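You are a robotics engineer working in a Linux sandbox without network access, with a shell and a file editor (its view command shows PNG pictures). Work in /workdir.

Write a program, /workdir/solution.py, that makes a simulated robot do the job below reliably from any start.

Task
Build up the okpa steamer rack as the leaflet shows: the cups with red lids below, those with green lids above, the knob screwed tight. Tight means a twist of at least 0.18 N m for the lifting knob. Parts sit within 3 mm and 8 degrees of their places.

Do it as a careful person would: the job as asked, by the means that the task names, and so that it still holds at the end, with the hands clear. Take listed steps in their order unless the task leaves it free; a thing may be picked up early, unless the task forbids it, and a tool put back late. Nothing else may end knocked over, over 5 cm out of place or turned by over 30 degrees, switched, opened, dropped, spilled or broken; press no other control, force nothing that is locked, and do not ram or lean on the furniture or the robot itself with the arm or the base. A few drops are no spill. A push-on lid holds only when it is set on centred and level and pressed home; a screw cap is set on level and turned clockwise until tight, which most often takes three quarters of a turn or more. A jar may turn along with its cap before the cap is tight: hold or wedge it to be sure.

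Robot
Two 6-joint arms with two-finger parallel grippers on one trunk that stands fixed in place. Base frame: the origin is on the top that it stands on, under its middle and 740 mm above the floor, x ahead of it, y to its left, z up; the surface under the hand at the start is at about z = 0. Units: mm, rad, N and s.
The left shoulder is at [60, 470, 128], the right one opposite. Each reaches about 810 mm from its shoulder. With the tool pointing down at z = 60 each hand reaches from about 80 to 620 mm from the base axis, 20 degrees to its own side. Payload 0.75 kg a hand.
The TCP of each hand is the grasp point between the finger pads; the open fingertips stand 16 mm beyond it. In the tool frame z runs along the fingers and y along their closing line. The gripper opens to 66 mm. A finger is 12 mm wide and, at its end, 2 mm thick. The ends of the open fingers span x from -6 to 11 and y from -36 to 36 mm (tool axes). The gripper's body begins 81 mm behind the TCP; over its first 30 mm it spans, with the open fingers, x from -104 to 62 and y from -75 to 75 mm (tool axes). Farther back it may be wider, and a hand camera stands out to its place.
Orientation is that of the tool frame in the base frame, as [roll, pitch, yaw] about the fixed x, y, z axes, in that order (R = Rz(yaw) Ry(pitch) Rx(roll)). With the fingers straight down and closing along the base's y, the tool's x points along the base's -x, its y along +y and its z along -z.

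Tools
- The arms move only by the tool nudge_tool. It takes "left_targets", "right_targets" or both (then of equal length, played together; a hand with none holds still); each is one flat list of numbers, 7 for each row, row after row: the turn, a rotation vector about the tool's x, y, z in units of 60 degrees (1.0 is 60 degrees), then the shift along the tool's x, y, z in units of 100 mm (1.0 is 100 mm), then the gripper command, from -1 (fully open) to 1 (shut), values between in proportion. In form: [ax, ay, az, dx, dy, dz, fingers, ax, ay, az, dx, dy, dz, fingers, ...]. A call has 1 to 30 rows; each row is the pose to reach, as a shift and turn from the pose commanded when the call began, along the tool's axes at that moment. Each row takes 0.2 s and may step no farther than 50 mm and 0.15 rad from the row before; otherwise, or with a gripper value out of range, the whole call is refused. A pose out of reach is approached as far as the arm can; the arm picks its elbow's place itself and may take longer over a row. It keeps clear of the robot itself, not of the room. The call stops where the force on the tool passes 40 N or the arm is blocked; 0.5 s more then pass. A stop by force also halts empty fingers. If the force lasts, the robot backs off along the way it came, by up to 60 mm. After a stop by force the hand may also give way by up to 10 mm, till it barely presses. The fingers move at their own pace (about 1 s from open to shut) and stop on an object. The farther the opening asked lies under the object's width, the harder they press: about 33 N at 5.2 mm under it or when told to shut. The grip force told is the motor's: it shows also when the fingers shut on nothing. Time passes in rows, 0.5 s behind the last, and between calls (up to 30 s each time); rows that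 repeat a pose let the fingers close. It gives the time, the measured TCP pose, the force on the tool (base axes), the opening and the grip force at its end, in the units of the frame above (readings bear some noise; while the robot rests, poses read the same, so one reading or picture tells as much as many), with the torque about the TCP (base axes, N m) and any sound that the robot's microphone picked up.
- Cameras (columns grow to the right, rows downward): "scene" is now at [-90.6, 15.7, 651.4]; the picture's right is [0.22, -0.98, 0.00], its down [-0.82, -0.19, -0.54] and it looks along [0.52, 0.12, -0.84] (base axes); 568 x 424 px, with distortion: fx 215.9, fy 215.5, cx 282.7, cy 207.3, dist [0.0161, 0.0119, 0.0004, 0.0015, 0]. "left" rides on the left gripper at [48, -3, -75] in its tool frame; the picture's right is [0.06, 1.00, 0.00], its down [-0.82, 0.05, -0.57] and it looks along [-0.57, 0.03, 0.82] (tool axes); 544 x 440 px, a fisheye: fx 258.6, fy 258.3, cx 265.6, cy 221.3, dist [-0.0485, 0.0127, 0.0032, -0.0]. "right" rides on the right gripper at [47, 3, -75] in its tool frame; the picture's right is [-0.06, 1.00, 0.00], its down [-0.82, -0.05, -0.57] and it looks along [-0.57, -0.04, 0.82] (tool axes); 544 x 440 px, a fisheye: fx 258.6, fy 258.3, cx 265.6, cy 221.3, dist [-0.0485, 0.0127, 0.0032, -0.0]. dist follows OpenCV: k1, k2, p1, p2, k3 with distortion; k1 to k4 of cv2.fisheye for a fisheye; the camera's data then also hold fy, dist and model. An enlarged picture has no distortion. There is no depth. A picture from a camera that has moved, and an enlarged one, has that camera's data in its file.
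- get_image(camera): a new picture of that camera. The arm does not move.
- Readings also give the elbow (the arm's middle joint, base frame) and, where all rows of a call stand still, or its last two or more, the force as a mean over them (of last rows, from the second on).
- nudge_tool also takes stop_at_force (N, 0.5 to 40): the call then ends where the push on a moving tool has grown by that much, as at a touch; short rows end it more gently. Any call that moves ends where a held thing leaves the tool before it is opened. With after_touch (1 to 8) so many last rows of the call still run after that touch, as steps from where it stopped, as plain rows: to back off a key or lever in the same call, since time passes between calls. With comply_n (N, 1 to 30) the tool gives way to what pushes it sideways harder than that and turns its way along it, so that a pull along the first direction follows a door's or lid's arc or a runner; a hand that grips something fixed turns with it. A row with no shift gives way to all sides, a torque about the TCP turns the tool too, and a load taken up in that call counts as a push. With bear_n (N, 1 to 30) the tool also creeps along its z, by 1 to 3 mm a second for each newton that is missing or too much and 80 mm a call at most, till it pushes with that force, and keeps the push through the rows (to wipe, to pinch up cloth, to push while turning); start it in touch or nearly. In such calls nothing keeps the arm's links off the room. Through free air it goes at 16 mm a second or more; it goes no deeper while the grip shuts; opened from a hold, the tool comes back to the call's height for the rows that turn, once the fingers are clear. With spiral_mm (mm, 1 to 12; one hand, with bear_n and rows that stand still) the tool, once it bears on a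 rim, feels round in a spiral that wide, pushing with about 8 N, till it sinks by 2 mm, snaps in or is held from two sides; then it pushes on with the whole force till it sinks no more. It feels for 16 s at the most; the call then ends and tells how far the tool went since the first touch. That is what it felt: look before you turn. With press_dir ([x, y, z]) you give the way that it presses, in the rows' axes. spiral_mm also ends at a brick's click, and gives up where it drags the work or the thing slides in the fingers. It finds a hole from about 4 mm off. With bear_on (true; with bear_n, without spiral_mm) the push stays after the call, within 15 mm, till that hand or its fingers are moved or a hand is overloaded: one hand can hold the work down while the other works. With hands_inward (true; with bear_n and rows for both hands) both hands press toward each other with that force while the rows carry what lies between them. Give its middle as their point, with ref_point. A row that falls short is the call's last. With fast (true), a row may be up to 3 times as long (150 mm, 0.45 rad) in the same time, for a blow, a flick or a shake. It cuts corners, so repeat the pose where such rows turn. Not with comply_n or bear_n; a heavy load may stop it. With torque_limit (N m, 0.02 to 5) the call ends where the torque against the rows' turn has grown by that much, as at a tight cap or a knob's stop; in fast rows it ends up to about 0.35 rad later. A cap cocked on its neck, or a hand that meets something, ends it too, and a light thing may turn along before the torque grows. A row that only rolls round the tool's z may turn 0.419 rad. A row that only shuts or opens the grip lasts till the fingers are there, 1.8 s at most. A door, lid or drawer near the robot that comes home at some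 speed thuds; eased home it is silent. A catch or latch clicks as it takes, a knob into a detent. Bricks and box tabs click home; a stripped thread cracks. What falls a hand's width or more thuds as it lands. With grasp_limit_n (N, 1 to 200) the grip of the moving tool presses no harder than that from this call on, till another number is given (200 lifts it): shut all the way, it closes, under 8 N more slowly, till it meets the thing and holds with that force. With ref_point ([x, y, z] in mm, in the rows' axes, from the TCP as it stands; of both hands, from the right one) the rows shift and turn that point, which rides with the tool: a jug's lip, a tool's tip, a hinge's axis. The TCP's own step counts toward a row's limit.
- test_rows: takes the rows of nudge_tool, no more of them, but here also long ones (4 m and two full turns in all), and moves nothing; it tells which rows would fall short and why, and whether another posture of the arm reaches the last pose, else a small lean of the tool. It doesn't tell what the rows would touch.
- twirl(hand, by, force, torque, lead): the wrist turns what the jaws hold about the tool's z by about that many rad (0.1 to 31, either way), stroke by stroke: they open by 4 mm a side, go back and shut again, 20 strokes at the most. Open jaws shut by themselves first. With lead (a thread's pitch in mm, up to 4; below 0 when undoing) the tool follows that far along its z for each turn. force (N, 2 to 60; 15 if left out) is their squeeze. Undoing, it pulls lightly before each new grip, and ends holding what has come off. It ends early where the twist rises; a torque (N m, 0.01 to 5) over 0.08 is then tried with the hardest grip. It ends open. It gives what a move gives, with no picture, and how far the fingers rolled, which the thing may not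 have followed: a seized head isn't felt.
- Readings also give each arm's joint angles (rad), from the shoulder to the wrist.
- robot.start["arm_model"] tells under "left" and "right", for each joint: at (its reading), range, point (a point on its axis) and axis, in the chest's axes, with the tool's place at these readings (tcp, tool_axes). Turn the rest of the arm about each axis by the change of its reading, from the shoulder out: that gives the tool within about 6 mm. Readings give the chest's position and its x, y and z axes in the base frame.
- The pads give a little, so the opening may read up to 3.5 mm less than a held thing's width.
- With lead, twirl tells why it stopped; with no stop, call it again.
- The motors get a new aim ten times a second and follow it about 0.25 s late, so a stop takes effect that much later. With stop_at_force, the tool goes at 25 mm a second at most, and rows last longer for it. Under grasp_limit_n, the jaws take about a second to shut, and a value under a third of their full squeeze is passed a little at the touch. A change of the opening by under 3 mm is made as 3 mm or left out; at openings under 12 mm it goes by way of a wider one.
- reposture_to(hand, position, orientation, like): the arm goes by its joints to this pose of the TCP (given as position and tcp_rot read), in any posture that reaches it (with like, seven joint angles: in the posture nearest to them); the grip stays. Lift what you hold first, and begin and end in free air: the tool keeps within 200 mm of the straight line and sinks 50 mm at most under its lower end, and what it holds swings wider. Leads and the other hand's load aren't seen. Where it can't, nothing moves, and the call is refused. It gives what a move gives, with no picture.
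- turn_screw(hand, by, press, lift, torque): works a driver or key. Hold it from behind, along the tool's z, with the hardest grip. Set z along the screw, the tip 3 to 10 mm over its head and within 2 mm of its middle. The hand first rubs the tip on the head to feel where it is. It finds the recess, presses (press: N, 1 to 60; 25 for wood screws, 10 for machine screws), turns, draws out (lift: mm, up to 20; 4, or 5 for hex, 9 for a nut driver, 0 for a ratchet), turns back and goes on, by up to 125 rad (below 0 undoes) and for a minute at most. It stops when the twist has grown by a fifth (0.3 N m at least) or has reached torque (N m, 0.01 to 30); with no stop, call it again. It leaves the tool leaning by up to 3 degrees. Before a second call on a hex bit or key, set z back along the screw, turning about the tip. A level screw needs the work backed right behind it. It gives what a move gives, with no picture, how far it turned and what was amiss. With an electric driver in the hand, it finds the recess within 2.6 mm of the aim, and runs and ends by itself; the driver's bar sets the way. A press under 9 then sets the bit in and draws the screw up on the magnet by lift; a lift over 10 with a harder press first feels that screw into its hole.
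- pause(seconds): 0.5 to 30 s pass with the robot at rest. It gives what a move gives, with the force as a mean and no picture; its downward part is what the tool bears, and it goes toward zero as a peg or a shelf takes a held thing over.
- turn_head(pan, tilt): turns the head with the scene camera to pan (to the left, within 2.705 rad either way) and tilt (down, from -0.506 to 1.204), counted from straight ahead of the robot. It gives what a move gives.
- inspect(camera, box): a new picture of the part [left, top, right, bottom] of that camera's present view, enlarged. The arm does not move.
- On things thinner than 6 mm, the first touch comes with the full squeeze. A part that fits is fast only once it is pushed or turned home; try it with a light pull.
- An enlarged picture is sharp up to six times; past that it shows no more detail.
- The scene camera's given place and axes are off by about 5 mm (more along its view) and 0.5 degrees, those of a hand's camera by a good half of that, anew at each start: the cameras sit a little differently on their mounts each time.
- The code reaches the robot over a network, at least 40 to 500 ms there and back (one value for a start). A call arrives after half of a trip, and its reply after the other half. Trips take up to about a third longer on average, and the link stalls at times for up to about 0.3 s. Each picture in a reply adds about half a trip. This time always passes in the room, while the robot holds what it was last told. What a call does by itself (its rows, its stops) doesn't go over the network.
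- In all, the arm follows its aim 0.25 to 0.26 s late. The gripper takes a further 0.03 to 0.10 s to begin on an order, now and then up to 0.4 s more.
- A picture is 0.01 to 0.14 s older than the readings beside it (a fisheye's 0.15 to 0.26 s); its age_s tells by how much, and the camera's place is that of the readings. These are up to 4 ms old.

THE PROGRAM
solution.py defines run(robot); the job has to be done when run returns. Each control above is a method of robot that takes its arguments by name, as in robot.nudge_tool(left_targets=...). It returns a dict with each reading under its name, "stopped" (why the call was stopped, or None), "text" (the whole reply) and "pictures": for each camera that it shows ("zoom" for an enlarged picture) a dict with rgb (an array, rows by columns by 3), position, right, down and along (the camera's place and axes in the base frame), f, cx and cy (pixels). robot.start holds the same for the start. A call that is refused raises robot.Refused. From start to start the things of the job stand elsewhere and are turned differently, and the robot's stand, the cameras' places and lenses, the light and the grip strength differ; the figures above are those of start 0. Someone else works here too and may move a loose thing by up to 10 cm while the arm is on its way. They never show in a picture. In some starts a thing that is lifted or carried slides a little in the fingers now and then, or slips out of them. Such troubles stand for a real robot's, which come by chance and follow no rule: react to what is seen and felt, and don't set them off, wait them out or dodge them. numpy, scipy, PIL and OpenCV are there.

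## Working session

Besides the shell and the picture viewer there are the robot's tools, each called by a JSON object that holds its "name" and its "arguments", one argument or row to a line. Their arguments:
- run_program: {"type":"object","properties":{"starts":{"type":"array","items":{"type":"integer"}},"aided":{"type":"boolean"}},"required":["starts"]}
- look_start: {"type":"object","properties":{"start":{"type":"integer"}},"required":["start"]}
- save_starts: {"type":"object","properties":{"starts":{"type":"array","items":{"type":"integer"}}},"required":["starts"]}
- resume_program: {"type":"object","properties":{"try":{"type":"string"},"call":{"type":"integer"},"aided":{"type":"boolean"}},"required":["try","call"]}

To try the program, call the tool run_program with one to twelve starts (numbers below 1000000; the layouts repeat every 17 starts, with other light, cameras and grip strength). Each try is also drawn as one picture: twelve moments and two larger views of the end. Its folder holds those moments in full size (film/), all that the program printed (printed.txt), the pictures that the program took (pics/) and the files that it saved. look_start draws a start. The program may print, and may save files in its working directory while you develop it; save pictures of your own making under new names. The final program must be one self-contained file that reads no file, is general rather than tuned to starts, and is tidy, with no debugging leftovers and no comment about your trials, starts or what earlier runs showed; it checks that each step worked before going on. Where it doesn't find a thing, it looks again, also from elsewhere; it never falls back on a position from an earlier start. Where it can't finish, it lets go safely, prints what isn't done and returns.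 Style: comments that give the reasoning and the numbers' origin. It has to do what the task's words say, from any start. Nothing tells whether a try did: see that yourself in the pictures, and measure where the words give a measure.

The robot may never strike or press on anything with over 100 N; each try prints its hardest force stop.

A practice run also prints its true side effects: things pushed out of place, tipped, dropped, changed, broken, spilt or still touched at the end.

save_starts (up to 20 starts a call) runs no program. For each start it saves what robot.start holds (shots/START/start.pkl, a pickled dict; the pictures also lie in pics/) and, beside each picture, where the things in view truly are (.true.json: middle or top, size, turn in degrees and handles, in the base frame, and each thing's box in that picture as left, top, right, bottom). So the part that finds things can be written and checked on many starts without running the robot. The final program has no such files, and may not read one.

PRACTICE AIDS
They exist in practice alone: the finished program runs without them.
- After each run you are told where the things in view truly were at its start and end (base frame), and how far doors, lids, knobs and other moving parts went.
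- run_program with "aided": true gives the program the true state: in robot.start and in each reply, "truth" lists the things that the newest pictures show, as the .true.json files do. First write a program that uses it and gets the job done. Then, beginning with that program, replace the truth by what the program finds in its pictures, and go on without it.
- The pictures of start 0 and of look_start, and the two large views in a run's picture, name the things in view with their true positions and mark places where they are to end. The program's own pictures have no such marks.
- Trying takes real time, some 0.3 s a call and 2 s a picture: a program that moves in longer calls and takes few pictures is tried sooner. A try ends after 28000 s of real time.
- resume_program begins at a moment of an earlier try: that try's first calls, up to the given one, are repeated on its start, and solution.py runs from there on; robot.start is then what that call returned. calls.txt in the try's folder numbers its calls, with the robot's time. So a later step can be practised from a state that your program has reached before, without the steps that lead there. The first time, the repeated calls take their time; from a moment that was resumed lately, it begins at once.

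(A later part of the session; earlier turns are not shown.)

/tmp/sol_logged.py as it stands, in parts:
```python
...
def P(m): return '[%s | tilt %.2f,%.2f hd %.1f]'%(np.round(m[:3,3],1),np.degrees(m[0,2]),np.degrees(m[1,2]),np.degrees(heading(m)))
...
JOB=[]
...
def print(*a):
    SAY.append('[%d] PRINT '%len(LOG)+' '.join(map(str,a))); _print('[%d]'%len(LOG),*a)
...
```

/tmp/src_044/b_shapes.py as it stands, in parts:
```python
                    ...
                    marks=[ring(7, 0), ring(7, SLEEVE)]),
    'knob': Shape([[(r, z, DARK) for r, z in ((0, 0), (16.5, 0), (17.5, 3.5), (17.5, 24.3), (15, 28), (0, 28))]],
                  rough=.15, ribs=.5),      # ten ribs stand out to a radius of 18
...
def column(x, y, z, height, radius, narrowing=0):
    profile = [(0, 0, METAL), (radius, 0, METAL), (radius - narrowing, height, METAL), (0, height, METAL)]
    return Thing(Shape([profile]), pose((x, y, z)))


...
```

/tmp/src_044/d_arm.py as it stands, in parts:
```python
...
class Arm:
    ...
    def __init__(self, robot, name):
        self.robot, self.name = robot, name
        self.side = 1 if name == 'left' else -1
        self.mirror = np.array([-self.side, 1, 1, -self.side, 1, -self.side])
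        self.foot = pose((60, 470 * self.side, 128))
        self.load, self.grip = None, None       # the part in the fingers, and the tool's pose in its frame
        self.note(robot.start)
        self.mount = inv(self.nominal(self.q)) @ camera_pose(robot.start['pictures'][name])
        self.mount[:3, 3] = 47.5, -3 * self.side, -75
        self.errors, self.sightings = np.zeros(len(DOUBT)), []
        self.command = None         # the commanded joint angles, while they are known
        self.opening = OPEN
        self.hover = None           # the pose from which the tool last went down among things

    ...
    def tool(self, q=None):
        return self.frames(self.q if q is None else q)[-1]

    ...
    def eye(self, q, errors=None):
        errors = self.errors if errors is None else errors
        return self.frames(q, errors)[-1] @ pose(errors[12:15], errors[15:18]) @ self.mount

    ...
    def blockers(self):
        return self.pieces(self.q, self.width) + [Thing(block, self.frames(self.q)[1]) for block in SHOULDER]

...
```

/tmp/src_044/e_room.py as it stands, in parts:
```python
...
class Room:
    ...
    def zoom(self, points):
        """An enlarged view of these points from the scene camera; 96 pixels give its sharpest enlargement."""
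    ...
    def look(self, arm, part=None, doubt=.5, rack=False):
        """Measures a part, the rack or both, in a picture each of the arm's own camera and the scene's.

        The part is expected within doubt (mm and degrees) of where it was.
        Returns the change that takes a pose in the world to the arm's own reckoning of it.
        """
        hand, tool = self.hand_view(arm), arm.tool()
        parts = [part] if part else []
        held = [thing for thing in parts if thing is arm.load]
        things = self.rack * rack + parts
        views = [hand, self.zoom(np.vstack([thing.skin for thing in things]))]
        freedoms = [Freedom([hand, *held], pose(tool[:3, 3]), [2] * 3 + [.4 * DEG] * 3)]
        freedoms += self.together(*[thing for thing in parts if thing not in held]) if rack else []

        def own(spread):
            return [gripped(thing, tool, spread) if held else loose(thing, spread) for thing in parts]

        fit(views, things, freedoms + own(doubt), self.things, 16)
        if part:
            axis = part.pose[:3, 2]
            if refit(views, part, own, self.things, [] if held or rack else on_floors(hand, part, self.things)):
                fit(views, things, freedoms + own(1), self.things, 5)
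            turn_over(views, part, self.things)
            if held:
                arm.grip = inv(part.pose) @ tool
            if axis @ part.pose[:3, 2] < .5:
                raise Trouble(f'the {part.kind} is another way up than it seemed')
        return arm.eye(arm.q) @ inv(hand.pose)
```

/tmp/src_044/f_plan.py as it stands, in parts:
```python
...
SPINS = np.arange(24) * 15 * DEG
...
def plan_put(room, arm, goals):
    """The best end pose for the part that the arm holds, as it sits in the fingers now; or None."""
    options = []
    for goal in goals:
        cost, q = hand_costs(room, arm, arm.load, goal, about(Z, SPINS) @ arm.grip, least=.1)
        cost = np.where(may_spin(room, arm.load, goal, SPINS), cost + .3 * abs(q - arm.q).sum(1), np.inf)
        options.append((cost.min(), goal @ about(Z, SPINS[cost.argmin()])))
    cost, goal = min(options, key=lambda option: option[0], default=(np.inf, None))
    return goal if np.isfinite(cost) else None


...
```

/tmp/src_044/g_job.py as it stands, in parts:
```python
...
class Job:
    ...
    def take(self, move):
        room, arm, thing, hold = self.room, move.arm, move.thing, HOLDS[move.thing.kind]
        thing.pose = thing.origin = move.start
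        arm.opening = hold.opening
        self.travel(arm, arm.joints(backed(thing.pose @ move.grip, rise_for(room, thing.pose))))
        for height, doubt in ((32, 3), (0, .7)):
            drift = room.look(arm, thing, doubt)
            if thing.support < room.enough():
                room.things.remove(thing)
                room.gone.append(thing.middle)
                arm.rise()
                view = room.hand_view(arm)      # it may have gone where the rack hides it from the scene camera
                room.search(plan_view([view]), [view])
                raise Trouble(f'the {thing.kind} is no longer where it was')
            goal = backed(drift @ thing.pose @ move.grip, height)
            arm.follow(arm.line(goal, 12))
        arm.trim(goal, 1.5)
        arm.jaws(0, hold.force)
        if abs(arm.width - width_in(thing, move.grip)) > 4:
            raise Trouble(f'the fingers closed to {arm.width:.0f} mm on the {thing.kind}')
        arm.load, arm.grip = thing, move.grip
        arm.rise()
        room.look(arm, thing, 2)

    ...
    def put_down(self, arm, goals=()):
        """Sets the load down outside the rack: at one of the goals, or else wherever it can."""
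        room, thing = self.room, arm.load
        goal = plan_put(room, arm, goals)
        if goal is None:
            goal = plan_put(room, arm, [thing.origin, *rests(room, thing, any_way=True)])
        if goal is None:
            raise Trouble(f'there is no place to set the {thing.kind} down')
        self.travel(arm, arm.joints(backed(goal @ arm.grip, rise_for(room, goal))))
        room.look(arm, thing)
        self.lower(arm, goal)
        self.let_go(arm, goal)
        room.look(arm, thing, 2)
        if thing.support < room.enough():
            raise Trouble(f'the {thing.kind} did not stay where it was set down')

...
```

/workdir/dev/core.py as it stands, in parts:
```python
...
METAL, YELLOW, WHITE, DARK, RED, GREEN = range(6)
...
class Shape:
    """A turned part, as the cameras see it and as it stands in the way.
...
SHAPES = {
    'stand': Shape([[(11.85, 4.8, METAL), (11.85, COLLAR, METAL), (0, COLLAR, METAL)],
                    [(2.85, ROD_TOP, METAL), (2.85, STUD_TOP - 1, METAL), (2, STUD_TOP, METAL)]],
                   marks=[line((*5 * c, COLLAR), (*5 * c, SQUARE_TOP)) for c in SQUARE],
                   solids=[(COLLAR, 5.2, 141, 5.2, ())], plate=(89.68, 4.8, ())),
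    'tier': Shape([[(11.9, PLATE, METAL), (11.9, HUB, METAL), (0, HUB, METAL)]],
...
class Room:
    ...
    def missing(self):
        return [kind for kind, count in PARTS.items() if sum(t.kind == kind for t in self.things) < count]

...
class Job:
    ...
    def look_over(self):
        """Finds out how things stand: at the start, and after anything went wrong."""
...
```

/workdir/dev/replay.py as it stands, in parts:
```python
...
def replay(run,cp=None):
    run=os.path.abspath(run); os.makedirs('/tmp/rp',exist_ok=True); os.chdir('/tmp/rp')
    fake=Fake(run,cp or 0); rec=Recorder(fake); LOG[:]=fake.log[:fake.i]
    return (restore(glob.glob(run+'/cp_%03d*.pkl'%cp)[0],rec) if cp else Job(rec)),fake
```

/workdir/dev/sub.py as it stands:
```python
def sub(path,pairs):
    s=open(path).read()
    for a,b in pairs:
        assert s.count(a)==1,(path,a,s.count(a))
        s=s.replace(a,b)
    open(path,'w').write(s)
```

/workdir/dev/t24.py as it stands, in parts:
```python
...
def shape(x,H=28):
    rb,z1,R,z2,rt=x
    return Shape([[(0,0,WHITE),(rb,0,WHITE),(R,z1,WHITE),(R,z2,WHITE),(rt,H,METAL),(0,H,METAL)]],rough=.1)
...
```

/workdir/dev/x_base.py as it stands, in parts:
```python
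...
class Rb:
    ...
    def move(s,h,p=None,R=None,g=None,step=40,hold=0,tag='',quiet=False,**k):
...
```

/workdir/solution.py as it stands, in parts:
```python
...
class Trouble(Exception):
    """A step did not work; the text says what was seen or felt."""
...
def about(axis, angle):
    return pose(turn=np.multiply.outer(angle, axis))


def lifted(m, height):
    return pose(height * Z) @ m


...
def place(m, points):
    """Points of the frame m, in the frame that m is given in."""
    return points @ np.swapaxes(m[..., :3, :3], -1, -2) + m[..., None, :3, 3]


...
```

```bash
cd /workdir; cat src/c_vision.py; ls dev; cat dev/build.py
```

```text
# ------------------------------------------------------------------ vision

# A thing's visible edge points in space and in the picture, and what share of all its edges they are.
Outline = namedtuple('Outline', 'points uv normals colours rough shown')


class View:
    """A picture with its camera's pose, and the pieces of the robot that were in the way."""

    def __init__(self, picture, at, blockers=()):
        self.rgb, self.pose, self.blockers = picture['rgb'], at, list(blockers)
        self.focal = np.array([picture['f'], picture.get('fy', picture['f'])])
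        self.centre = np.array([picture['cx'], picture['cy']])
        self.model, self.dist = picture.get('model'), picture.get('dist')
        smooth = cv2.GaussianBlur(self.rgb.astype(np.float32), (0, 0), .7)
        self.tone = 20 * np.sqrt(smooth + 10)       # evens out the grain between dark and bright
        # Shares of the brightness don't depend on the light. Red minus green reads
        # 0.47 on a red lid, -0.31 on a green one and under 0.1 on all else.
        r, g, b = np.moveaxis(smooth, -1, 0)
        total = r + g + b + 30
        warm = (r - g) / total
        self.colours = {RED: ramp(warm, .15, .35), GREEN: ramp(-warm, .08, .24), DARK: -1.5 * np.log(total)}
        self.fields = {}

    def pixels(self, points):
        p = place(inv(self.pose), points)
        if self.model == 'fisheye':
            off = np.hypot(p[..., 0], p[..., 1]) + 1e-9
            angle = np.arctan2(off, p[..., 2])
            u = p[..., :2] * (angle * np.polyval([*self.dist[::-1], 1], angle ** 2) / off)[..., None]
        else:
            u = p[..., :2] / np.maximum(p[..., 2:], 1)
            if self.model:
                k1, k2, p1, p2, k3 = self.dist
                x, y, rr = u[..., 0], u[..., 1], (u ** 2).sum(-1)
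                u = u * np.polyval([k3, k2, k1, 1], rr)[..., None] + np.stack(
                    [2 * p1 * x * y + p2 * (rr + 2 * x * x), 2 * p2 * x * y + p1 * (rr + 2 * y * y)], -1)
        return u * self.focal + self.centre

    def covers(self, uv):
        inside = ((uv > 3) & (uv < np.array(self.rgb.shape[1::-1]) - 4)).all(-1)
        if self.model == 'fisheye':     # its picture is round
            inside &= norm(uv - self.centre, axis=-1) < .48 * self.rgb.shape[1]
        return inside

    def outline(self, thing, others=None):
        """The thing's visible edges. Without others, only its own body counts as hiding them."""
        eye = self.pose[:3, 3]
        own = inv(thing.pose)
        points, tangents, inward, colours, rough = thing.shape.edges(place(own, eye)[0])
        keep = np.flatnonzero(~thing.shape.hides(points, place(own, eye)[0]))
        uv = self.pixels(place(thing.pose, points))
        # Points that crowd within 3 pixels tell no more than one does.
        keep = keep[np.unique(uv[keep] // 3 @ (1, 1e4), return_index=True)[1]]
        whole = max(len(keep), 1)
        if others is not None:
            keep = keep[self.covers(uv[keep])]
            for other in (*others, *self.blockers):
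                if other is not thing and len(keep):
                    back = inv(other.pose)
                    keep = keep[~other.shape.hides(place(back @ thing.pose, points[keep]), place(back, eye)[0])]
        points, uv = points[keep], uv[keep]
        along, inward = (self.pixels(place(thing.pose, points + .1 * d[keep])) - uv for d in (tangents, inward))
        normals = unit(along)[:, ::-1] * (1, -1)
        normals[(inward * normals).sum(1) > 0] *= -1
        return Outline(place(thing.pose, points), uv, normals, colours[keep], rough[keep], len(keep) / whole)

    def crossings(self, uv, normals, colours, span):
        """Offsets and weights of the four best edges within span pixels along each normal."""
        steps = np.arange(-span - 3, span + 3.1, .5)
        along = normals[:, None, ::-1] * (1, -1)

        def profile(image, aside):
            grid = (uv[:, None] + steps[:, None] * normals[:, None] + aside * along).astype(np.float32)
            return cv2.remap(image, grid, None, cv2.INTER_CUBIC, borderMode=cv2.BORDER_REPLICATE)

        tone = np.mean([profile(self.tone, aside) for aside in (-1.5, 0, 1.5)], axis=0)
        slope = norm(tone[:, 2:] - tone[:, :-2], axis=2)
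        left, mid, right = slope[:, 4:-6], slope[:, 5:-5], slope[:, 6:-4]
        # The grain makes slopes of about 2; stronger edges count more, up to a point.
        weights = ((mid >= left) & (mid > right)) * np.sqrt(ramp(mid, 2.5, 20))
        offsets = steps[6:-6] + .25 * (left - right) / np.minimum(left - 2 * mid + right, -1e-6)
        for colour in set(colours) & set(self.colours):
            share = profile(self.colours[colour], 0)[colours == colour]
            weights[colours == colour] *= ramp(share[:, :-12] - share[:, 12:], .1, .5)
        best = np.argsort(-weights, axis=1)[:, :4]
        return np.take_along_axis(offsets, best, 1), np.take_along_axis(weights, best, 1)

    def match(self, things, others):
        """How much edge there is right under the things' outlines."""
        total = 0.0
        for outline in (self.outline(thing, others) for thing in things):
            if outline.shown:
                offsets, weights = self.crossings(*outline[1:4], 3)
                total += (weights * np.exp(-.5 * (offsets / .7) ** 2)).max(1).sum()
        return total

    def field(self, colour):
        """The edges' directions as vectors of length up to 1; with doubled angles where their sign is unknown."""
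        if colour not in self.fields:
            image = self.colours.get(colour, self.tone)
            gx, gy = (cv2.Sobel(image, cv2.CV_32F, *order) / 8 for order in ((1, 0), (0, 1)))
            if colour in self.colours:
                field = -np.dstack([gx, gy]) / np.sqrt(gx * gx + gy * gy + .06 ** 2)[..., None]
            else:
                xx, xy, yy = (cv2.GaussianBlur((a * b).sum(2), (0, 0), .8) for a, b in ((gx, gx), (gx, gy), (gy, gy)))
                field = np.dstack([xx - yy, 2 * xy]) / (xx + yy + 3 ** 2)[..., None]
            self.fields[colour] = cv2.GaussianBlur(field, (0, 0), .6)
        return self.fields[colour]

    def slide(self, uv, normals, colours, span):
        """Slides an outline over the picture by up to span pixels: the best score (up to 1) and its shift."""
        if len(uv) == 0:
            return 0.0, np.zeros(2)
        uv = np.rint(uv).astype(int)
        corner, size = uv.min(0), np.ptp(uv, axis=0) + 1
        doubled = np.c_[normals[:, 0] ** 2 - normals[:, 1] ** 2, 2 * normals.prod(1)]
        colours = np.maximum(colours, WHITE)        # the edges without a sign share one field
        scores = 0
        for colour in set(colours):
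            these = colours == colour
            stencil = np.zeros((size[1], size[0], 2), np.float32)
            np.add.at(stencil, tuple((uv - corner)[these].T[::-1]), (doubled if colour == WHITE else normals)[these])
            patch = cv2.warpAffine(self.field(colour), np.c_[np.eye(2), span - corner], (size + 2 * span).tolist(),
                                   flags=cv2.INTER_NEAREST)
            scores = scores + cv2.matchTemplate(patch, stencil, cv2.TM_CCORR)
        v, u = np.unravel_index(scores.argmax(), scores.shape)
        return scores[v, u] / len(uv), np.array([u, v]) - span


class Freedom:
    """Lets some things and views move together in a fit, by about spread: shift and turn in the axes of pivot."""

    def __init__(self, members, pivot, spread):
        self.members, self.pivot, self.spread = members, pivot, np.array(spread, float)


def alone(thing, shift, turn, rise=None, spin=None):
    """The freedom of a single thing in world axes; rise and spin are for z where they differ."""
    rise, spin = shift if rise is None else rise, turn if spin is None else spin
    return Freedom([thing], pose(thing.middle), [shift, shift, rise, turn, turn, spin])


def fit(views, things, freedoms, others=(), span=8):
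    """Moves what is free until the things' outlines lie on the edges in the views.

    Each outline point is drawn to the edges near it, at first to all within span
    pixels and at last only to those within one. Returns the covariance of the
    freedoms and leaves each thing's support and shown share with it.
    """
    spread = np.concatenate([f.spread for f in freedoms])
    used = np.zeros(len(spread))            # in units of spread, so the prior is the identity
    knowledge = np.eye(len(spread))
    for reach in [span] + [s for s in (12, 8, 5, 3) if s < span] + [3]:
        slopes, offsets, weights, slack, owners = [], [], [], [], []
        for thing in things:
            thing.support = thing.shown = 0.0
            for view in views:
                points, uv, normals, colours, rough, shown = view.outline(thing, (*things, *others))
                if len(points) == 0:
                    continue
                thing.shown = max(thing.shown, shown)
                pull = np.stack([((view.pixels(points + .01 * axis) - uv) * normals).sum(1) / .01
                                 for axis in (X, Y, Z)], 1)
                slopes.append(np.hstack([
                    ((thing in f.members) - (view in f.members)) * part @ f.pivot[:3, :3]
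                    for f in freedoms for part in (pull, np.cross(points - f.pivot[:3, 3], pull))]) * spread)
                offset, weight = view.crossings(uv, normals, colours, reach)
                offsets.append(offset)
                weights.append(weight)
                slack.append((rough * norm(pull, axis=1))[:, None])
                owners += [thing] * len(points)
        if not owners:
            break
        slopes, offsets, weights, slack = map(np.vstack, (slopes, offsets, weights, slack))
        step = np.zeros(len(spread))
        for blur in np.geomspace(reach / 2, max(reach / 6, .7), 10):
            blur = np.hypot(blur, slack)
            near = weights * np.exp(-.5 * ((offsets - (slopes @ step)[:, None]) / blur) ** 2)
            near /= (near.sum(1, keepdims=True) + .15) * (2 * blur) ** 2     # 0.15: the edge may be missing
            knowledge = slopes.T @ (slopes * near.sum(1)[:, None]) + np.eye(len(spread))
            step = np.linalg.solve(knowledge, slopes.T @ (near * offsets).sum(1) - used)
        used += step
        for f, change in zip(freedoms, (step * spread).reshape(-1, 6)):
            change = f.pivot @ pose(change[:3], change[3:]) @ inv(f.pivot)
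            for member in f.members:
                member.pose = change @ member.pose
        matched = ((abs(offsets - (slopes @ step)[:, None]) < 1 + 1.5 * slack) * ramp(weights, 0, .5)).max(1)
        for thing in set(owners):
            thing.support = matched[[owner is thing for owner in owners]].mean()
    return inv(knowledge) * np.outer(spread, spread)


def refit(views, thing, freedoms, others, guesses=()):
    """Seeks a poorly fitting thing at the guessed poses, and farther round. Tells whether it was moved.

    freedoms(spread) gives the ways in which it may move. With more room an outline
    may settle on other edges, so the farther place has to fit clearly better.
    """
    first = best = dict(vars(thing))
    score = thing.support
    wide, = freedoms(4)
    steps = np.diag(wide.spread * (1.5, 1.5, 1.5, 2, 2, 2))[wide.spread > (3, 3, 3, 5 * DEG, 5 * DEG, 5 * DEG)]
    around = [wide.pivot @ pose(step[:3], step[3:]) @ inv(wide.pivot) @ thing.pose for step in (*steps, *-steps)]
    for handicap, start, spread in [(.06, thing.pose, 4)] + [(.12, start, 2) for start in (*guesses, *around)]:
        if score < 1 - handicap:
            thing.pose = start
            fit(views, [thing], freedoms(spread), others, 16)
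            if thing.support - handicap > score and thing.shown > .7 * first['shown']:
                best, score = dict(vars(thing)), thing.support - handicap
    vars(thing).update(best)
    return best is not first


def locate(view, things):
    """Finds a hand camera's pose from known things, though it be 10 degrees off. Returns its covariance, or None."""
    start, tries = view.pose, []
    for roll in np.array([-4, 0, 4]) * DEG:
        view.pose = start @ about(Z, roll)
        outlines = [view.outline(thing, things)[1:4] for thing in things]
        uv, normals, colours = map(np.concatenate, zip(*outlines))
        middle = norm(uv - view.centre, axis=1) < 220       # here a turn of the camera only shifts the picture
        score, shift = view.slide(uv[middle], normals[middle], colours[middle], 45)
        tries.append((score, view.pose @ pose(turn=np.r_[shift[1], -shift[0], 0] / view.focal[0])))
    view.pose = max(tries, key=lambda pair: pair[0])[1]
    for span in (20, 5):
        covariance = fit([view], things, [Freedom([view], pose(view.pose[:3, 3]), [12] * 3 + [3 * DEG] * 3)], span=span)
    shown = sum(thing.shown for thing in things)
    return covariance if shown > 1.5 and sum(thing.support * thing.shown for thing in things) > .7 * shown else None


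TABLE = np.array([[-60, -640], [640, 760]])     # the part of the table that is searched: all that the arms reach
GRAIN = 1.25                                    # mm of table per pixel of a plan view


def plan_view(views):
    """Joins views taken from one point into one that looks straight down; level circles stay circles in it."""
    eye = views[0].pose[:3, 3]
    rows, columns = ((TABLE[1] - TABLE[0]) / GRAIN).astype(int)
    v, u = np.mgrid[:rows, :columns]
    ground = np.dstack([TABLE[1, 0] - GRAIN * v, TABLE[1, 1] - GRAIN * u, 0 * u])
    total, weight = np.zeros((rows, columns, 3)), np.full((rows, columns, 1), 1e-9)
    for view in views:
        uv = view.pixels(ground)
        margin = np.minimum(uv, np.array(view.rgb.shape[1::-1]) - uv).min(2)
        share = (view.covers(uv) * ramp(margin, 0, 30))[..., None]       # feathered, so seams make no edges
        total += share * cv2.remap(view.rgb, uv.astype(np.float32), None, cv2.INTER_CUBIC)
        weight += share
    at = pose(eye)
    at[:3, :3] = np.array([-Y, -X, -Z]).T
    cy, cx = (TABLE[1] - eye[:2]) / GRAIN
    return View({'rgb': total / weight, 'f': eye[2] / GRAIN, 'cx': cx, 'cy': cy}, at, views[0].blockers)


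def resting(shape, lean, direction):
    """A part's pose on the table, its middle over the origin and its axis leaning toward direction."""
    m = about(Z, direction) @ about(Y, lean) @ pose(-shape.height / 2 * Z)
    return lifted(m, -place(m, shape.skin)[:, 2].min())


def ways_to_lie(kind):
    """Pairs of lean and direction. A tapered cup lies at 75 degrees; a tier repeats every quarter turn."""
    if kind == 'stand':
        return [(0, 0)]
    if kind == 'tier':
        return [(0, a) for a in np.arange(0, 90, 7.5) * DEG]
    if 'cup' in kind:
        return [(0, 0), (np.pi, 0)] + [(75 * DEG, a) for a in np.arange(0, 360, 15) * DEG]
    return [(0, 0)] + [(np.pi / 2, a) for a in np.arange(0, 180, 15) * DEG]


def perches(cup):
    """Poses of a cup that lies askew in a hole, against its right pose there: at each lean, as deep as it can sink."""
    rim = ring(HOLES[0][2], CUP_SHOULDER)[0]
    middles = np.stack(np.meshgrid(np.arange(-20, 21, 2), 0, CUP_SHOULDER + np.arange(38, -5, -1)), -1)[0]
    poses = []
    for lean in np.arange(15, 180, 15) * DEG:
        tries = pose(middles, lean * Y) @ pose(-cup.height / 2 * Z)
        depths = (cup.distance(place(inv(tries), rim)).min(-1) > 0).cumprod(1).sum(1)
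        poses += list(about(Z, np.arange(0, 360, 15) * DEG) @ tries[depths.argmax(), depths.max() - 1])
    return np.array(poses)


def align(view, thing, span, others=None):
    """Shifts a thing over the table, by up to span mm, to where its outline fits best. Returns the score."""
    _, uv, normals, colours, _, shown = view.outline(thing, others)
    per_mm = (view.pixels(thing.middle + np.array([X, Y])) - view.pixels(thing.middle[None])).T
    score, shift = view.slide(uv, normals, colours, int(min(span * norm(per_mm, 2), 150)))
    thing.pose = pose((*np.linalg.lstsq(per_mm, shift, rcond=.05)[0], 0)) @ thing.pose
    return score * ramp(shown, 0, .6)


def on_floors(view, thing, others):
    """Poses for a part that rests on the table or on a board, shifted by up to 20 mm to fit the view."""
    others, poses = [other for other in others if other is not thing], []
    for floor in (0, BOARD):
        probe = Thing(thing.shape, lifted(thing.pose, floor - thing.skin[:, 2].min()))
        align(view, probe, 20, others)
        poses.append(probe.pose)
        if thing.kind == 'knob':        # seen on a slant from afar, it looks much the same standing and lying
            standing, *lying = ways_to_lie('knob')
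            ways = lying if abs(thing.pose[2, 2]) > .7 else [standing]
            poses.append(guess(view, 'knob', floor, thing.middle, 20, ways, others)[1].pose)
    return poses


def bore_score(views, end, others):
    """How well the knob's bore shows in its face at the pose end, or NaN if no view is good enough to tell."""
    scores = []
    for view in views:
        _, uv, normals, colours, _, shown = view.outline(Thing(BORE, end), others)
        # Seen at under 30 degrees, the face mirrors the room and its rim crowds the bore.
        if shown > .9 and unit((view.pose - end)[:3, 3]) @ end[:3, 2] > .5:
            scores.append(view.slide(uv, normals, colours, 5)[0])
    return max(scores, default=np.nan)


def turn_over(views, thing, others):
    """The knob's outline is alike both ways up, so its pose is reversed if its ends belie it."""
    if thing.kind == 'knob':
        top, bottom = thing.pose @ pose(thing.shape.height * Z), thing.pose @ about(X, np.pi)
        # The bore scores over 0.9, the plain top under 0.35.
        if bore_score(views, top, others) > .7 or bore_score(views, bottom, others) < .4:
            thing.pose = top @ about(X, np.pi)


def guess(view, kind, floor, spot, span, ways, others=None):
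    """Tries a part lying in some ways at the height floor, within span mm of spot: the best score and its part."""
    found = []
    for lean, direction in ways:
        thing = Thing(SHAPES[kind], pose((*spot[:2], floor)) @ resting(SHAPES[kind], lean, direction), kind)
        found.append((align(view, thing, span, others) - .04 * (lean > 0), thing))      # in doubt it stands
    return max(found, key=lambda pair: pair[0])


def peaks(plan, depth, least, apart, height=0):
    """The deepest spots in a map of depths over a plan view, so far apart, as places at that height."""
    eye, spots = plan.pose[:3, 3], []
    while depth.max() > least:
        v, u = np.unravel_index(depth.argmax(), depth.shape)
        spots.append(eye[:2] - ((u, v) - plan.centre)[::-1] * (eye[2] - height) / plan.focal[0])
        cv2.circle(depth, (int(u), int(v)), int(apart / GRAIN), 0, -1)
    return spots


def depth_in(mask):
    return GRAIN * cv2.distanceTransform(mask.astype(np.uint8), cv2.DIST_L2, 3)


def spots_for(plan, kind, floor):
    """Where to look for a part, how far round each place, and lying in which ways."""
    span = 110 if SHAPES[kind].radius > 50 else 50
    everywhere = itertools.product(*(np.arange(low + span, high, 2 * span) for low, high in TABLE.T))
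    if 'cup' not in kind:
        return [(spot, span, ways_to_lie(kind)) for spot in everywhere]
    lids = plan.colours[RED if 'red' in kind else GREEN] > .5       # they give a cup away, unless it is upturned
    lids = peaks(plan, depth_in(lids), 3, 35, floor + 35)           # a lid seen edge on is still 11 mm wide
    return [(spot, 40, ways_to_lie(kind)) for spot in lids] + [(spot, span, [(np.pi, 0)]) for spot in everywhere]
an1.py
an10.py
an2.py
an3.py
an4.py
an5.py
an6.py
an7.py
an8.py
an9.py
build.py
calls.py
col.py
core.py
core_old.py
cp_611x.pkl
dbg.py
grips.py
held.py
held2.py
held3.py
held4.py
kin0.py
lay.py
moves.py
pics.py
plot.py
rec.py
replay.py
sub.py
t1.py
t10.py
t11.py
t12.py
t13.py
t14.py
t15.py
t16.py
t17.py
t18.py
t19.py
t2.py
t20.py
t21.py
t22.py
t23.py
t24.py
t25.py
t26.py
t27.py
t28.py
t29.py
t3.py
t30.py
t31.py
t32.py
t33.py
t34.py
t35.py
t36.py
t37.py
t38.py
t39.py
t4.py
t40.py
t41.py
t42.py
t43.py
t44.py
t45.py
t46.py
t47.py
t48.py
t5.py
t6.py
t7.py
t8.py
t9.py
vis0.py
x1.py
x10.py
x11.py
x12.py
x13.py
x14.py
x15.py
x16.py
x17.py
x2.py
x3.py
x4.py
x5.py
x6.py
x7.py
x8.py
x9.py
x_base.py
"""python3 dev/build.py [driver.py ...] -> solution.py (and dev/core.py without driver)"""
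import glob,sys
core=''.join(open(f).read() for f in sorted(glob.glob('/workdir/src/*.py')))
open('/workdir/dev/core.py','w').write(core)
open('/workdir/solution.py','w').write(core.rstrip('\n')+'\n'+''.join('\n\n'+open(f).read() for f in sys.argv[1:]))
```

```bash
cd /workdir; cat dev/held4.py; cat dev/replay.py; cat dev/dbg.py dev/rec.py dev/x8.py dev/x17.py
```

```text
import sys; sys.path.insert(0,'/workdir/dev')
from held import *
os.chdir('/tmp/rp')
runs=sorted(r for k in('036','038','042','046') for r in glob.glob('/workdir/runs/%s_start*'%k))[int(sys.argv[1])::2]
out=[]; keep=[]
for run in runs:
    L=open(run+'/say.txt').read().split('\n')
    acc=[i for i,l in enumerate(L) if 'ACCEPT? knob' in l]
    if not acc: continue
    i=acc[-1]; n0=int(re.match(r'\[(\d+)',L[i])[1])
    if not os.path.exists(run+'/cp_%03d.pkl'%n0): continue
    looks=[(int(m[1]),m[2]) for l in L[i-1:] for m in [re.match(r'\[(\d+)\] look (l|r) .*\| stand .*\| knob',l)] if m][:3]
    job,fake=load(dict(run=run,cp=n0)); room=job.room; knob=room.rack.pop()
    for k,(n,a) in enumerate(looks):
        arm=[x for x in room.arms if x.name[0]==a][0]
        for x in room.arms: x.note([r for name,kw,r in fake.log[:n-2] if x.name+'_joint angles' in r][-1])
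        fake.i=n-2
        hand,tool=room.hand_view(arm),arm.tool(); views=[hand,room.zoom(knob.skin)]
        for span in(16,5): fit(views,room.rack,[Freedom([hand],pose(tool[:3,3]),[2]*3+[.4*DEG]*3),*room.together()],room.things,span)
        knob.pose=room.rack[0].pose@pose(150*Z)
        for span in(8,5): fit([hand],[knob],[alone(knob,2,.3*DEG)],room.things,span)
        off=(knob.pose-room.rack[0].pose@pose(150*Z))[:3,3]; ray=knob.middle-hand.pose[:3,3]; h=unit(ray*(1,1,0))
        keep.append((k,hand,room.rack[0].pose.copy(),[Thing(t.shape,t.pose) for t in room.rack[-5:]],views[1])); hand.fields={}; out.append((k,norm(ray),np.degrees(np.arccos(-unit(ray)[2])),off@h,off@np.cross(Z,h),off[2],knob.support))
pickle.dump(out,open('/tmp/held/cal%s.pkl'%sys.argv[1],'wb'))

def trial(profile):
    shape=Shape([[(r,z,DARK) for r,z in profile]],rough=.15,ribs=.5); rows=[]
    for k,hand,stand,others,scene in keep:
        knob=Thing(shape,stand@pose(150*Z),'knob')
        fit([hand],[knob],[alone(knob,2,.3*DEG)],others,5)
        off=(knob.pose-stand@pose(150*Z))[:3,3]; ray=knob.middle-hand.pose[:3,3]; h=unit(ray*(1,1,0))
        rows.append((k,np.degrees(np.arccos(-unit(ray)[2])),off@h,off[2],knob.support))
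    return np.array(rows)
res={}
for rb,rm,z1,rt,H in [(16.5,17.5,24.3,15,28),(16.5,17.3,24.3,15,28),(16.5,17.15,24.3,15,28),(16.5,17,24.3,15,28),(16.2,17.3,24.3,15,28),(16.2,17.15,24.3,15,28),(16.5,17.3,24.3,14.7,28),(16.5,17.3,23.8,15,28),(16.2,17.15,24.3,14.8,28),(16.2,17.2,24,14.8,27.9)]:
    res[rb,rm,z1,rt,H]=trial(((0,0),(rb,0),(rm,3.5),(rm,z1),(rt,H),(0,H)))
pickle.dump(res,open('/tmp/held/shape%s.pkl'%sys.argv[1],'wb'))
"""offline replay of a run: from replay import *; job,rec=replay('runs/008_start46', cp=None)"""
import sys,glob,json,os,pickle
sys.path.insert(0,'/workdir/dev')
exec(open('/workdir/dev/core.py').read()); exec(open('/workdir/dev/dbg.py').read()); exec(open('/workdir/dev/rec.py').read())
class End(Exception): pass
class Fake:
    class Refused(Exception): pass
    def __init__(s,run,at=0):
        s.run=run; s.log=pickle.load(open(run+'/log.pkl','rb')); s.i=at
        s.files=sorted(glob.glob(run+'/pics/*.png'),key=lambda f:(int(os.path.basename(f).split('_')[0]),f)); s.byc={}
        k=len(s.files)-sum(len(r['pictures']) for n,kw,r in s.log)
        for i,(n,kw,r) in enumerate(s.log):
            for c in r['pictures']: s.byc[i,c]=s.files[k]; k+=1
        s.start=s.first()
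    def rgb(s,f): return cv2.imread(f)[...,::-1].copy()
    def first(s):
        st=pickle.load(open(s.run+'/start.pkl','rb'))
        for c,p in st['pictures'].items():
            f=glob.glob(s.run+'/pics/000_%s.png'%c)
            if f: p['rgb']=s.rgb(f[0])
        return st
    def __getattr__(s,name):
        def call(**kw):
            if s.i>=len(s.log) or s.log[s.i][0]!=name: raise End('log has %s at %d, asked %s'%(s.log[s.i][0] if s.i<len(s.log) else None,s.i,name))
            r=dict(s.log[s.i][2]); r['pictures']={c:dict(p,rgb=s.rgb(s.byc[s.i,c])) for c,p in r['pictures'].items()}; s.i+=1
            return r
        return call
def replay(run,cp=None):
    run=os.path.abspath(run); os.makedirs('/tmp/rp',exist_ok=True); os.chdir('/tmp/rp')
    fake=Fake(run,cp or 0); rec=Recorder(fake); LOG[:]=fake.log[:fake.i]
    return (restore(glob.glob(run+'/cp_%03d*.pkl'%cp)[0],rec) if cp else Job(rec)),fake
def overlay(view,things,others=(),sc=2,crop=True):
    im=cv2.resize(np.clip(view.rgb,0,255).astype(np.uint8),None,fx=sc,fy=sc,interpolation=cv2.INTER_CUBIC)
    im=(255*(im/255.)**.8).astype(np.uint8)
    for t in things:
        P,uv,n,c,ro,sh=view.outline(t,(*things,*others))
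        if not len(uv): continue
        o,w=view.crossings(uv,n,c,3); ok=((abs(o)<1.3)&(w>.2)).any(1)
        for u,k in zip(uv,ok):
            cv2.circle(im,tuple(int(a) for a in ((u+.5)*sc-.5)*16),18,(0,255,255) if k else (255,0,255),-1,cv2.LINE_AA,4)
    return im
def savepic(name,im): cv2.imwrite(name,im[...,::-1],[cv2.IMWRITE_JPEG_QUALITY,90] if name.endswith('jpg') else [])
def P(m): return '[%s | tilt %.2f,%.2f hd %.1f]'%(np.round(m[:3,3],1),np.degrees(m[0,2]),np.degrees(m[1,2]),np.degrees(heading(m)))
np.set_printoptions(precision=2,suppress=True,linewidth=200)
# ---- development only: recorder, checkpoints, overlays
import pickle, time, os, io
LOG=[]
SAY=[]
def say(*a):
    SAY.append('[%d] '%len(LOG)+' '.join(map(str,a)))
    if 'End' in globals(): print(SAY[-1])
def finish():
    pickle.dump(LOG,open('log.pkl','wb')); open('say.txt','w').write('\n'.join(SAY)+'\n')
class Recorder:
    def __init__(s,robot): s.r=robot; s.start=robot.start; s.Refused=robot.Refused; s.truth=robot.start.get('truth'); pickle.dump(dict(robot.start,pictures={k:{a:b for a,b in p.items() if a!='rgb'} for k,p in robot.start['pictures'].items()}),open('start.pkl','wb'))
    def __getattr__(s,name):
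        f=getattr(s.r,name)
        def call(**kw):
            r=f(**kw); small=dict(r); small['pictures']={k:{a:b for a,b in p.items() if a!='rgb'} for k,p in r.get('pictures',{}).items()}
            LOG.append((name,kw,small))
            if r.get('truth'): s.truth=r['truth']
            if r.get('sound'): say('SOUND',r['sound'])
            if r.get('stopped') and 'torque grew' not in r['stopped']: say('STOP',name,r['stopped'])
            return r
        return call
_blocks=FINGER+[b for _,b in BODY]
class _P(pickle.Pickler):
    def persistent_id(s,o):
        if isinstance(o,Recorder): return 'robot'
        if isinstance(o,Shape):
            for k,v in SHAPES.items():
                if v is o: return k
        if isinstance(o,type) and o.__name__ in('Job','Room','Arm','Thing','View','Block'): return 'class '+o.__name__
class _U(pickle.Unpickler):
    def persistent_load(s,i): return s.robot if i=='robot' else globals().get('_'+i[6:],globals()[i[6:]]) if i.startswith('class ') else SHAPES[i]
def checkpoint(job,tag=''):
    with open('cp_%03d%s.pkl'%(len(LOG),tag),'wb') as f: _P(f).dump(job)
def restore(path,robot):
    u=_U(open(path,'rb')); u.robot=robot; return u.load()
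_fit=fit; LAST={}
def fit(views,things,freedoms,others=(),span=8):
    LAST.update(views=views,things=things,others=others); return _fit(views,things,freedoms,others,span)
_look=Room.look
def look(self,arm,part=None,*a,**k):
    r0=self.rack[0].pose; p0=part.pose if part else None; g0=arm.grip
    d=_look(self,arm,part,*a,**k)
    ims=[overlay(v,self.rack*k.get('rack',0)+([part] if part else []),LAST['others'],1) for v in LAST['views']]
    H=max(i.shape[0] for i in ims); savepic('look_%03d.jpg'%len(LOG),np.hstack([np.pad(i,((0,H-i.shape[0]),(0,0),(0,0))) for i in ims]))
    if VERBOSE:
        g=gap(arm.tool(),inv(d)@arm.tool()); o='look %s drift %s %s'%(arm.name[0],g[:3].round(1),(g[3:]/DEG).round(1))
        if k.get('rack'): g=gap(r0,self.rack[0].pose); o+=' | stand %.2f by %s %s'%(sum(t.support*t.shown for t in self.rack)/sum(t.shown for t in self.rack),g[:3].round(1),(g[3:]/DEG).round(1))
        if k.get('rack') and len(self.rack)>1: o+=' hd %.1f askew %.1f'%(np.degrees(wrap(heading(self.rack[0].pose),np.pi/2)),np.degrees(wrap(heading(inv(self.rack[0].pose)@self.top_plate().pose),np.pi/2)))+' true '+' '.join('%d'%((x['yaw']+45)%90-45) for x in self.robot.truth or [] if 'stand' in x['name'] or 'tier' in x['name'] and x['centre'][2] in(60,130))
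        if part and part is arm.load: g=gap(np.eye(4),inv(arm.grip)@g0); o+=' | load %.2f by %s %s'%(arm.load.support,g[:3].round(1),(g[3:]/DEG).round(1))
        elif part: g=gap(p0,part.pose); o+=' | %s %.2f by %s %s'%(part.kind,part.support,g[:3].round(1),(g[3:]/DEG).round(1))
        elif self.rack[-1].kind=='knob': o+=' | knob %.2f %s'%(self.rack[-1].support,P(inv(self.rack[0].pose)@self.rack[-1].pose))
        say(o)
    return d
Room.look=look
_follow=Arm.follow
def follow(self,path,*a,**k):
    _follow(self,path,*a,**k)
    if VERBOSE>1:
        g=gap(self.tool(path[-1]),self.tool()); say('move',self.name[0],len(path),'z %.1f'%self.tool()[2,3],'miss',g[:3].round(1),(g[3:]/DEG).round(1),'F',self.reply[self.name+'_ft_force'],'w',self.width,self.reply[self.name+'_grip_force'])
Arm.follow=follow
VERBOSE=1
def sounds():
    for i,(n,k,r) in enumerate(LOG):
        if r.get('sound') or r.get('sounds'): print('sound',i+1,r.get('sound') or r.get('sounds'))
_dip=Arm.dip
def dip(self,d):
    r=_dip(self,d)
    if VERBOSE and self.load: say('dip %.0f -> %.1f'%(d,r),P(inv(JOB[0].room.rack[0].pose)@self.load.pose),self.reply[self.name+'_ft_force'])
    return r
Arm.dip=dip
JOB=[]
_accept=Room.accept
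def accept(self,thing):
    if thing.kind==self.next_kind():
        off=min((inv(g)@thing.pose for g in self.places()),key=lambda m:norm(m[:3,3]))
        if norm(off[:3,3])<60: say('ACCEPT?',thing.kind,'%.2f'%thing.support,P(off))
    return _accept(self,thing)
Room.accept=accept
_trim=Arm.trim
def trim(self,goal,within):
    n=len(LOG); f=lambda:(lambda g:'%s %s'%(g[:2].round(1),(g[3:]/DEG).round(1)))(gap(self.tool(self.dipped(self.q,(self.tool()-goal)[2,3])),goal))
    a=f(); r=_trim(self,goal,within)
    if VERBOSE and len(LOG)>n: say('trim',len(LOG)-n,a,'->',f())
    return r
Arm.trim=trim
_roll=Arm.roll
def roll(self,angle,*a,**k):
    q=self.q; r=_roll(self,angle,*a,**k)
    if k: say('roll %.1f went %.2f'%(angle,self.q[5]-q[5]),k,r,P(self.tool()),self.width,self.reply[self.name+'_ft_force'],[(x['centre'],x['yaw']) for x in self.reply.get('truth') or [] if 'knob' in x['name'] or 'stand' in x['name']])
    return r
Arm.roll=roll
# full run with logging
_add=Job.add_part
def add_part(self):
    checkpoint(self); _add(self)
Job.add_part=add_part
_tighten=Job.tighten
def tighten(self):
    checkpoint(self); _tighten(self)
Job.tighten=tighten
_take=Job.take
def take(self,mv):
    say('TAKE',mv.thing.kind,mv.arm.name,'cost %.1f'%mv.cost,'at',P(mv.start),'lean %.0f'%np.degrees(np.arctan2(np.cross(mv.grip[:3,2],mv.grip[:3,1])[2],-mv.grip[2,2])),'t %.0f'%mv.arm.reply['time_s'],'real %.0f cpu %.0f'%(time.time()-T0,time.process_time()))
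    _take(self,mv); say('width',mv.arm.width)
Job.take=take
_over=Job.look_over
def look_over(self):
    checkpoint(self,'o'); _over(self); r=self.room
    say('SEEN missing',r.missing(),'sightings',[len(a.sightings) for a in r.arms],' '.join('%s(%d,%d,%d%s)'%(t.kind[0],*t.middle,'' if tilt(t.pose)<.1 else ' t%d'%np.degrees(tilt(t.pose))) for t in r.things if t not in r.rack[1:]))
    savepic('plan_%03d.jpg'%len(LOG),overlay(r.plan,r.things,(),1))
Job.look_over=look_over
_print=print
def print(*a):
    SAY.append('[%d] PRINT '%len(LOG)+' '.join(map(str,a))); _print('[%d]'%len(LOG),*a)
T0=time.time()
_run=run; _Job=Job
def truth(rec,*keys): return [(x['name'][:9],x['centre'],x['yaw'],x['tilt']) for x in rec.truth or [] if any(k in x['name'] for k in keys)]
def twirl_log(rec):
    for i,(n,k,r) in enumerate(LOG):
        if n=='twirl': print(i+1,k,[l for l in r['text'].split('\n') if not l.startswith(('left_','right_','chest','head'))],r['stopped'],[(x['name'][:9],x['centre'],x['yaw']) for x in r.get('truth') or [] if 'knob' in x['name'] or 'stand' in x['name']])
def run(robot):
    global Job
    rec=Recorder(robot)
    job=restore(RESUME,rec) if 'RESUME' in globals() else _Job(rec); JOB.append(job)
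    try:
        Job=lambda robot: job
        _cls=_Job
        _run(rec)
    finally:
        twirl_log(rec); print('real %.0f cpu %.0f'%(time.time()-T0,time.process_time())); finish()
RESUME='/workdir/runs/042_start165/cp_604o.pkl'
```

```bash
cd /workdir; PYTHONPATH=$PYTHONPATH:dev python3 - <<'EOF'
from sub import sub
sub('src/e_room.py',[
("""        held = [thing for thing in parts if thing is arm.load]
        things = self.rack * rack + parts
        views = [hand, self.zoom(np.vstack([thing.skin for thing in things]))]
""","""        held = [thing for thing in parts if thing is arm.load]
        if held:
            part.pose = tool @ inv(arm.true_grip)
        things = self.rack * rack + parts
        views = [hand, self.zoom(np.vstack([thing.skin for thing in things]))]
        if held and part.kind == 'knob':    # to the scene camera it is black on the black fingers, which misleads a fit
            views[1].blockers.append(column(*part.middle - 25 * Z, 50, 25))
"""),
("""            if held:
                arm.grip = inv(part.pose) @ tool
""","""            if held:
                arm.grip = inv(part.pose) @ tool
                arm.true_grip = inv(part.pose) @ hand.pose @ inv(arm.eye(arm.q)) @ tool
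"""),
])
sub('src/d_arm.py',[
("""        self.load, self.grip = None, None       # the part in the fingers, and the tool's pose in its frame
""","""        self.load = None            # the part in the fingers
        self.true_grip = None       # the tool's pose in the frame of that
        self.grip = None            # the same, with the arm's own error at the last look added
        self.source = None          # the tool's pose when it took the part
"""),
])
sub('src/f_plan.py',[
("about(Z, SPINS) @ arm.grip, least=.1)","about(Z, SPINS) @ arm.true_grip, least=.1)"),
])
sub('src/g_job.py',[
("""        arm.load, arm.grip = thing, move.grip
""","""        arm.load, arm.grip, arm.true_grip, arm.source = thing, move.grip, move.grip, arm.tool()
"""),
("""        if goal is None:
            raise Trouble(f'there is no place to set the {thing.kind} down')
""","""        if goal is None:    # however the part sits in them, the fingers have room where they took it
            goal = arm.source @ inv(arm.true_grip)
            floor, lowest = (place(at, thing.shape.skin)[:, 2].min() for at in (thing.origin, goal))
            goal = lifted(goal, max(floor - lowest, 0))
"""),
])
sub('src/b_shapes.py',[
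("((0, 0), (16.5, 0), (17.5, 3.5), (17.5, 24.3), (15, 28), (0, 28))","((0, 0), (16.2, 0), (17.15, 3.5), (17.15, 24.3), (15, 28), (0, 28))"),
])
EOF
python3 dev/build.py; awk 'length>120' solution.py; grep -n "17.15" -A1 src/b_shapes.py; grep -n "\.radius\|\.skin" src/*.py | grep -v "^src/b_" | wc -l
```

```text
189:    'knob': Shape([[(r, z, DARK) for r, z in ((0, 0), (16.2, 0), (17.15, 3.5), (17.15, 24.3), (15, 28), (0, 28))]],
190-                  rough=.15, ribs=.5),      # ten ribs stand out to a radius of 18
17
```

```bash
cd /workdir; cat > dev/t49.py <<'EOF'
import sys; sys.path.insert(0,'/workdir/dev')
from replay import *
import replay as RP
OLD=Shape([[(r, z, DARK) for r, z in ((0, 0), (16.5, 0), (17.5, 3.5), (17.5, 24.3), (15, 28), (0, 28))]],rough=.15, ribs=.5)
NEW=RP.SHAPES['knob']
runs=sorted(r for k in('042','046') for r in glob.glob('/workdir/runs/%s_start*'%k))[int(sys.argv[1])::2]
RP.say=lambda *a:None
for run in runs:
    out=[]
    for shape in(OLD,NEW):
        RP.SHAPES['knob']=shape
        job,fake=replay(run); RP.JOB[:]=[job]
        try: job.look_over()
        except End as e: out.append('END %s'%e)
        k=[t for t in job.room.things if t.kind=='knob']
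        out.append('%s'%[(round(t.support,2),P(t.pose)) for t in k]+str(job.room.missing()))
    print(os.path.basename(run),*out,sep='\n   ',flush=True)
EOF
(timeout 560 python3 dev/t49.py 0 > /tmp/t49_0.txt 2>&1 &) ; timeout 560 python3 dev/t49.py 1 > /tmp/t49_1.txt 2>&1; sleep 5; cat /tmp/t49_0.txt /tmp/t49_1.txt
```

```text
042_start156
   [(np.float32(0.99), '[[391.9 -75.7   4.5] | tilt -0.01,-0.02 hd -0.0]')][]
   [(np.float32(1.0), '[[391.5 -75.8   4.7] | tilt 0.15,0.11 hd -0.0]')][]
042_start158
   [(np.float32(1.0), '[[ 460.5 -158.     4.4] | tilt 0.02,-0.22 hd -0.0]')][]
   [(np.float32(1.0), '[[ 460.  -157.9    4.7] | tilt 0.05,-0.23 hd -0.0]')][]
042_start160
   [(np.float32(1.0), '[[ 414.7 -220.3    4.3] | tilt 0.04,0.11 hd 0.0]')][]
   [(np.float32(1.0), '[[ 414.  -220.3    4.8] | tilt 0.23,0.08 hd -0.0]')][]
042_start162
   [(np.float32(0.98), '[[ 502.6 -110.5    4.3] | tilt -0.07,0.09 hd -0.0]')][]
   [(np.float32(0.99), '[[ 502.  -110.5    4.6] | tilt 0.03,0.11 hd 0.0]')][]
042_start164
   [(np.float32(1.0), '[[507.5 -27.4   4.5] | tilt -0.02,0.08 hd 0.0]')][]
   [(np.float32(0.98), '[[507.  -27.4   4.7] | tilt 0.08,0.12 hd 0.0]')][]
042_start166
   [(np.float32(1.0), '[[477.5 -62.    4.1] | tilt -0.01,0.05 hd 0.0]')][]
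   [(np.float32(1.0), '[[476.8 -62.    4.6] | tilt 0.17,0.05 hd 0.0]')][]
042_start157
   [(np.float32(0.97), '[[ 502.5 -130.9    4.3] | tilt -0.06,-0.03 hd -0.0]')][]
   [(np.float32(0.98), '[[ 502.  -130.9    4.7] | tilt 0.05,-0.04 hd -0.0]')][]
042_start159
   [(np.float32(1.0), '[[474.6 -14.7   3.7] | tilt -0.16,-0.05 hd -0.0]')][]
   [(np.float32(1.0), '[[474.  -14.8   4.1] | tilt -0.06,-0.01 hd 0.0]')][]
042_start161
   [(np.float32(0.96), '[[470.4 -21.6   3.7] | tilt -0.30,-0.03 hd -0.0]')][]
   [(np.float32(0.96), '[[470.  -21.6   4.1] | tilt -0.23,-0.03 hd 0.0]')][]
042_start163
   [(np.float32(1.0), '[[488.8   9.8   3.8] | tilt -0.20,-0.00 hd 0.0]')][]
   [(np.float32(1.0), '[[488.3   9.9   4.1] | tilt -0.12,0.05 hd 0.0]')][]
042_start165
   [(np.float32(1.0), '[[489.2 109.3   3.7] | tilt -0.14,-0.19 hd -0.0]')][]
   [(np.float32(0.99), '[[488.9 109.    3.9] | tilt -0.18,-0.06 hd -0.0]')][]
042_start167
   [(np.float32(0.96), '[[461.2 -52.6   3.7] | tilt -0.29,0.03 hd 0.0]')][]
   END log has inspect at 29, asked reposture_to
   [(np.float32(0.91), '[[450.4 -51.8   3.8] | tilt -0.32,0.07 hd -0.0]')]['stand']
```

```bash
cd /workdir; cp -r src /tmp/src_047; python3 dev/build.py dev/dbg.py dev/rec.py dev/x8.py
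```

```text
(no output)
```

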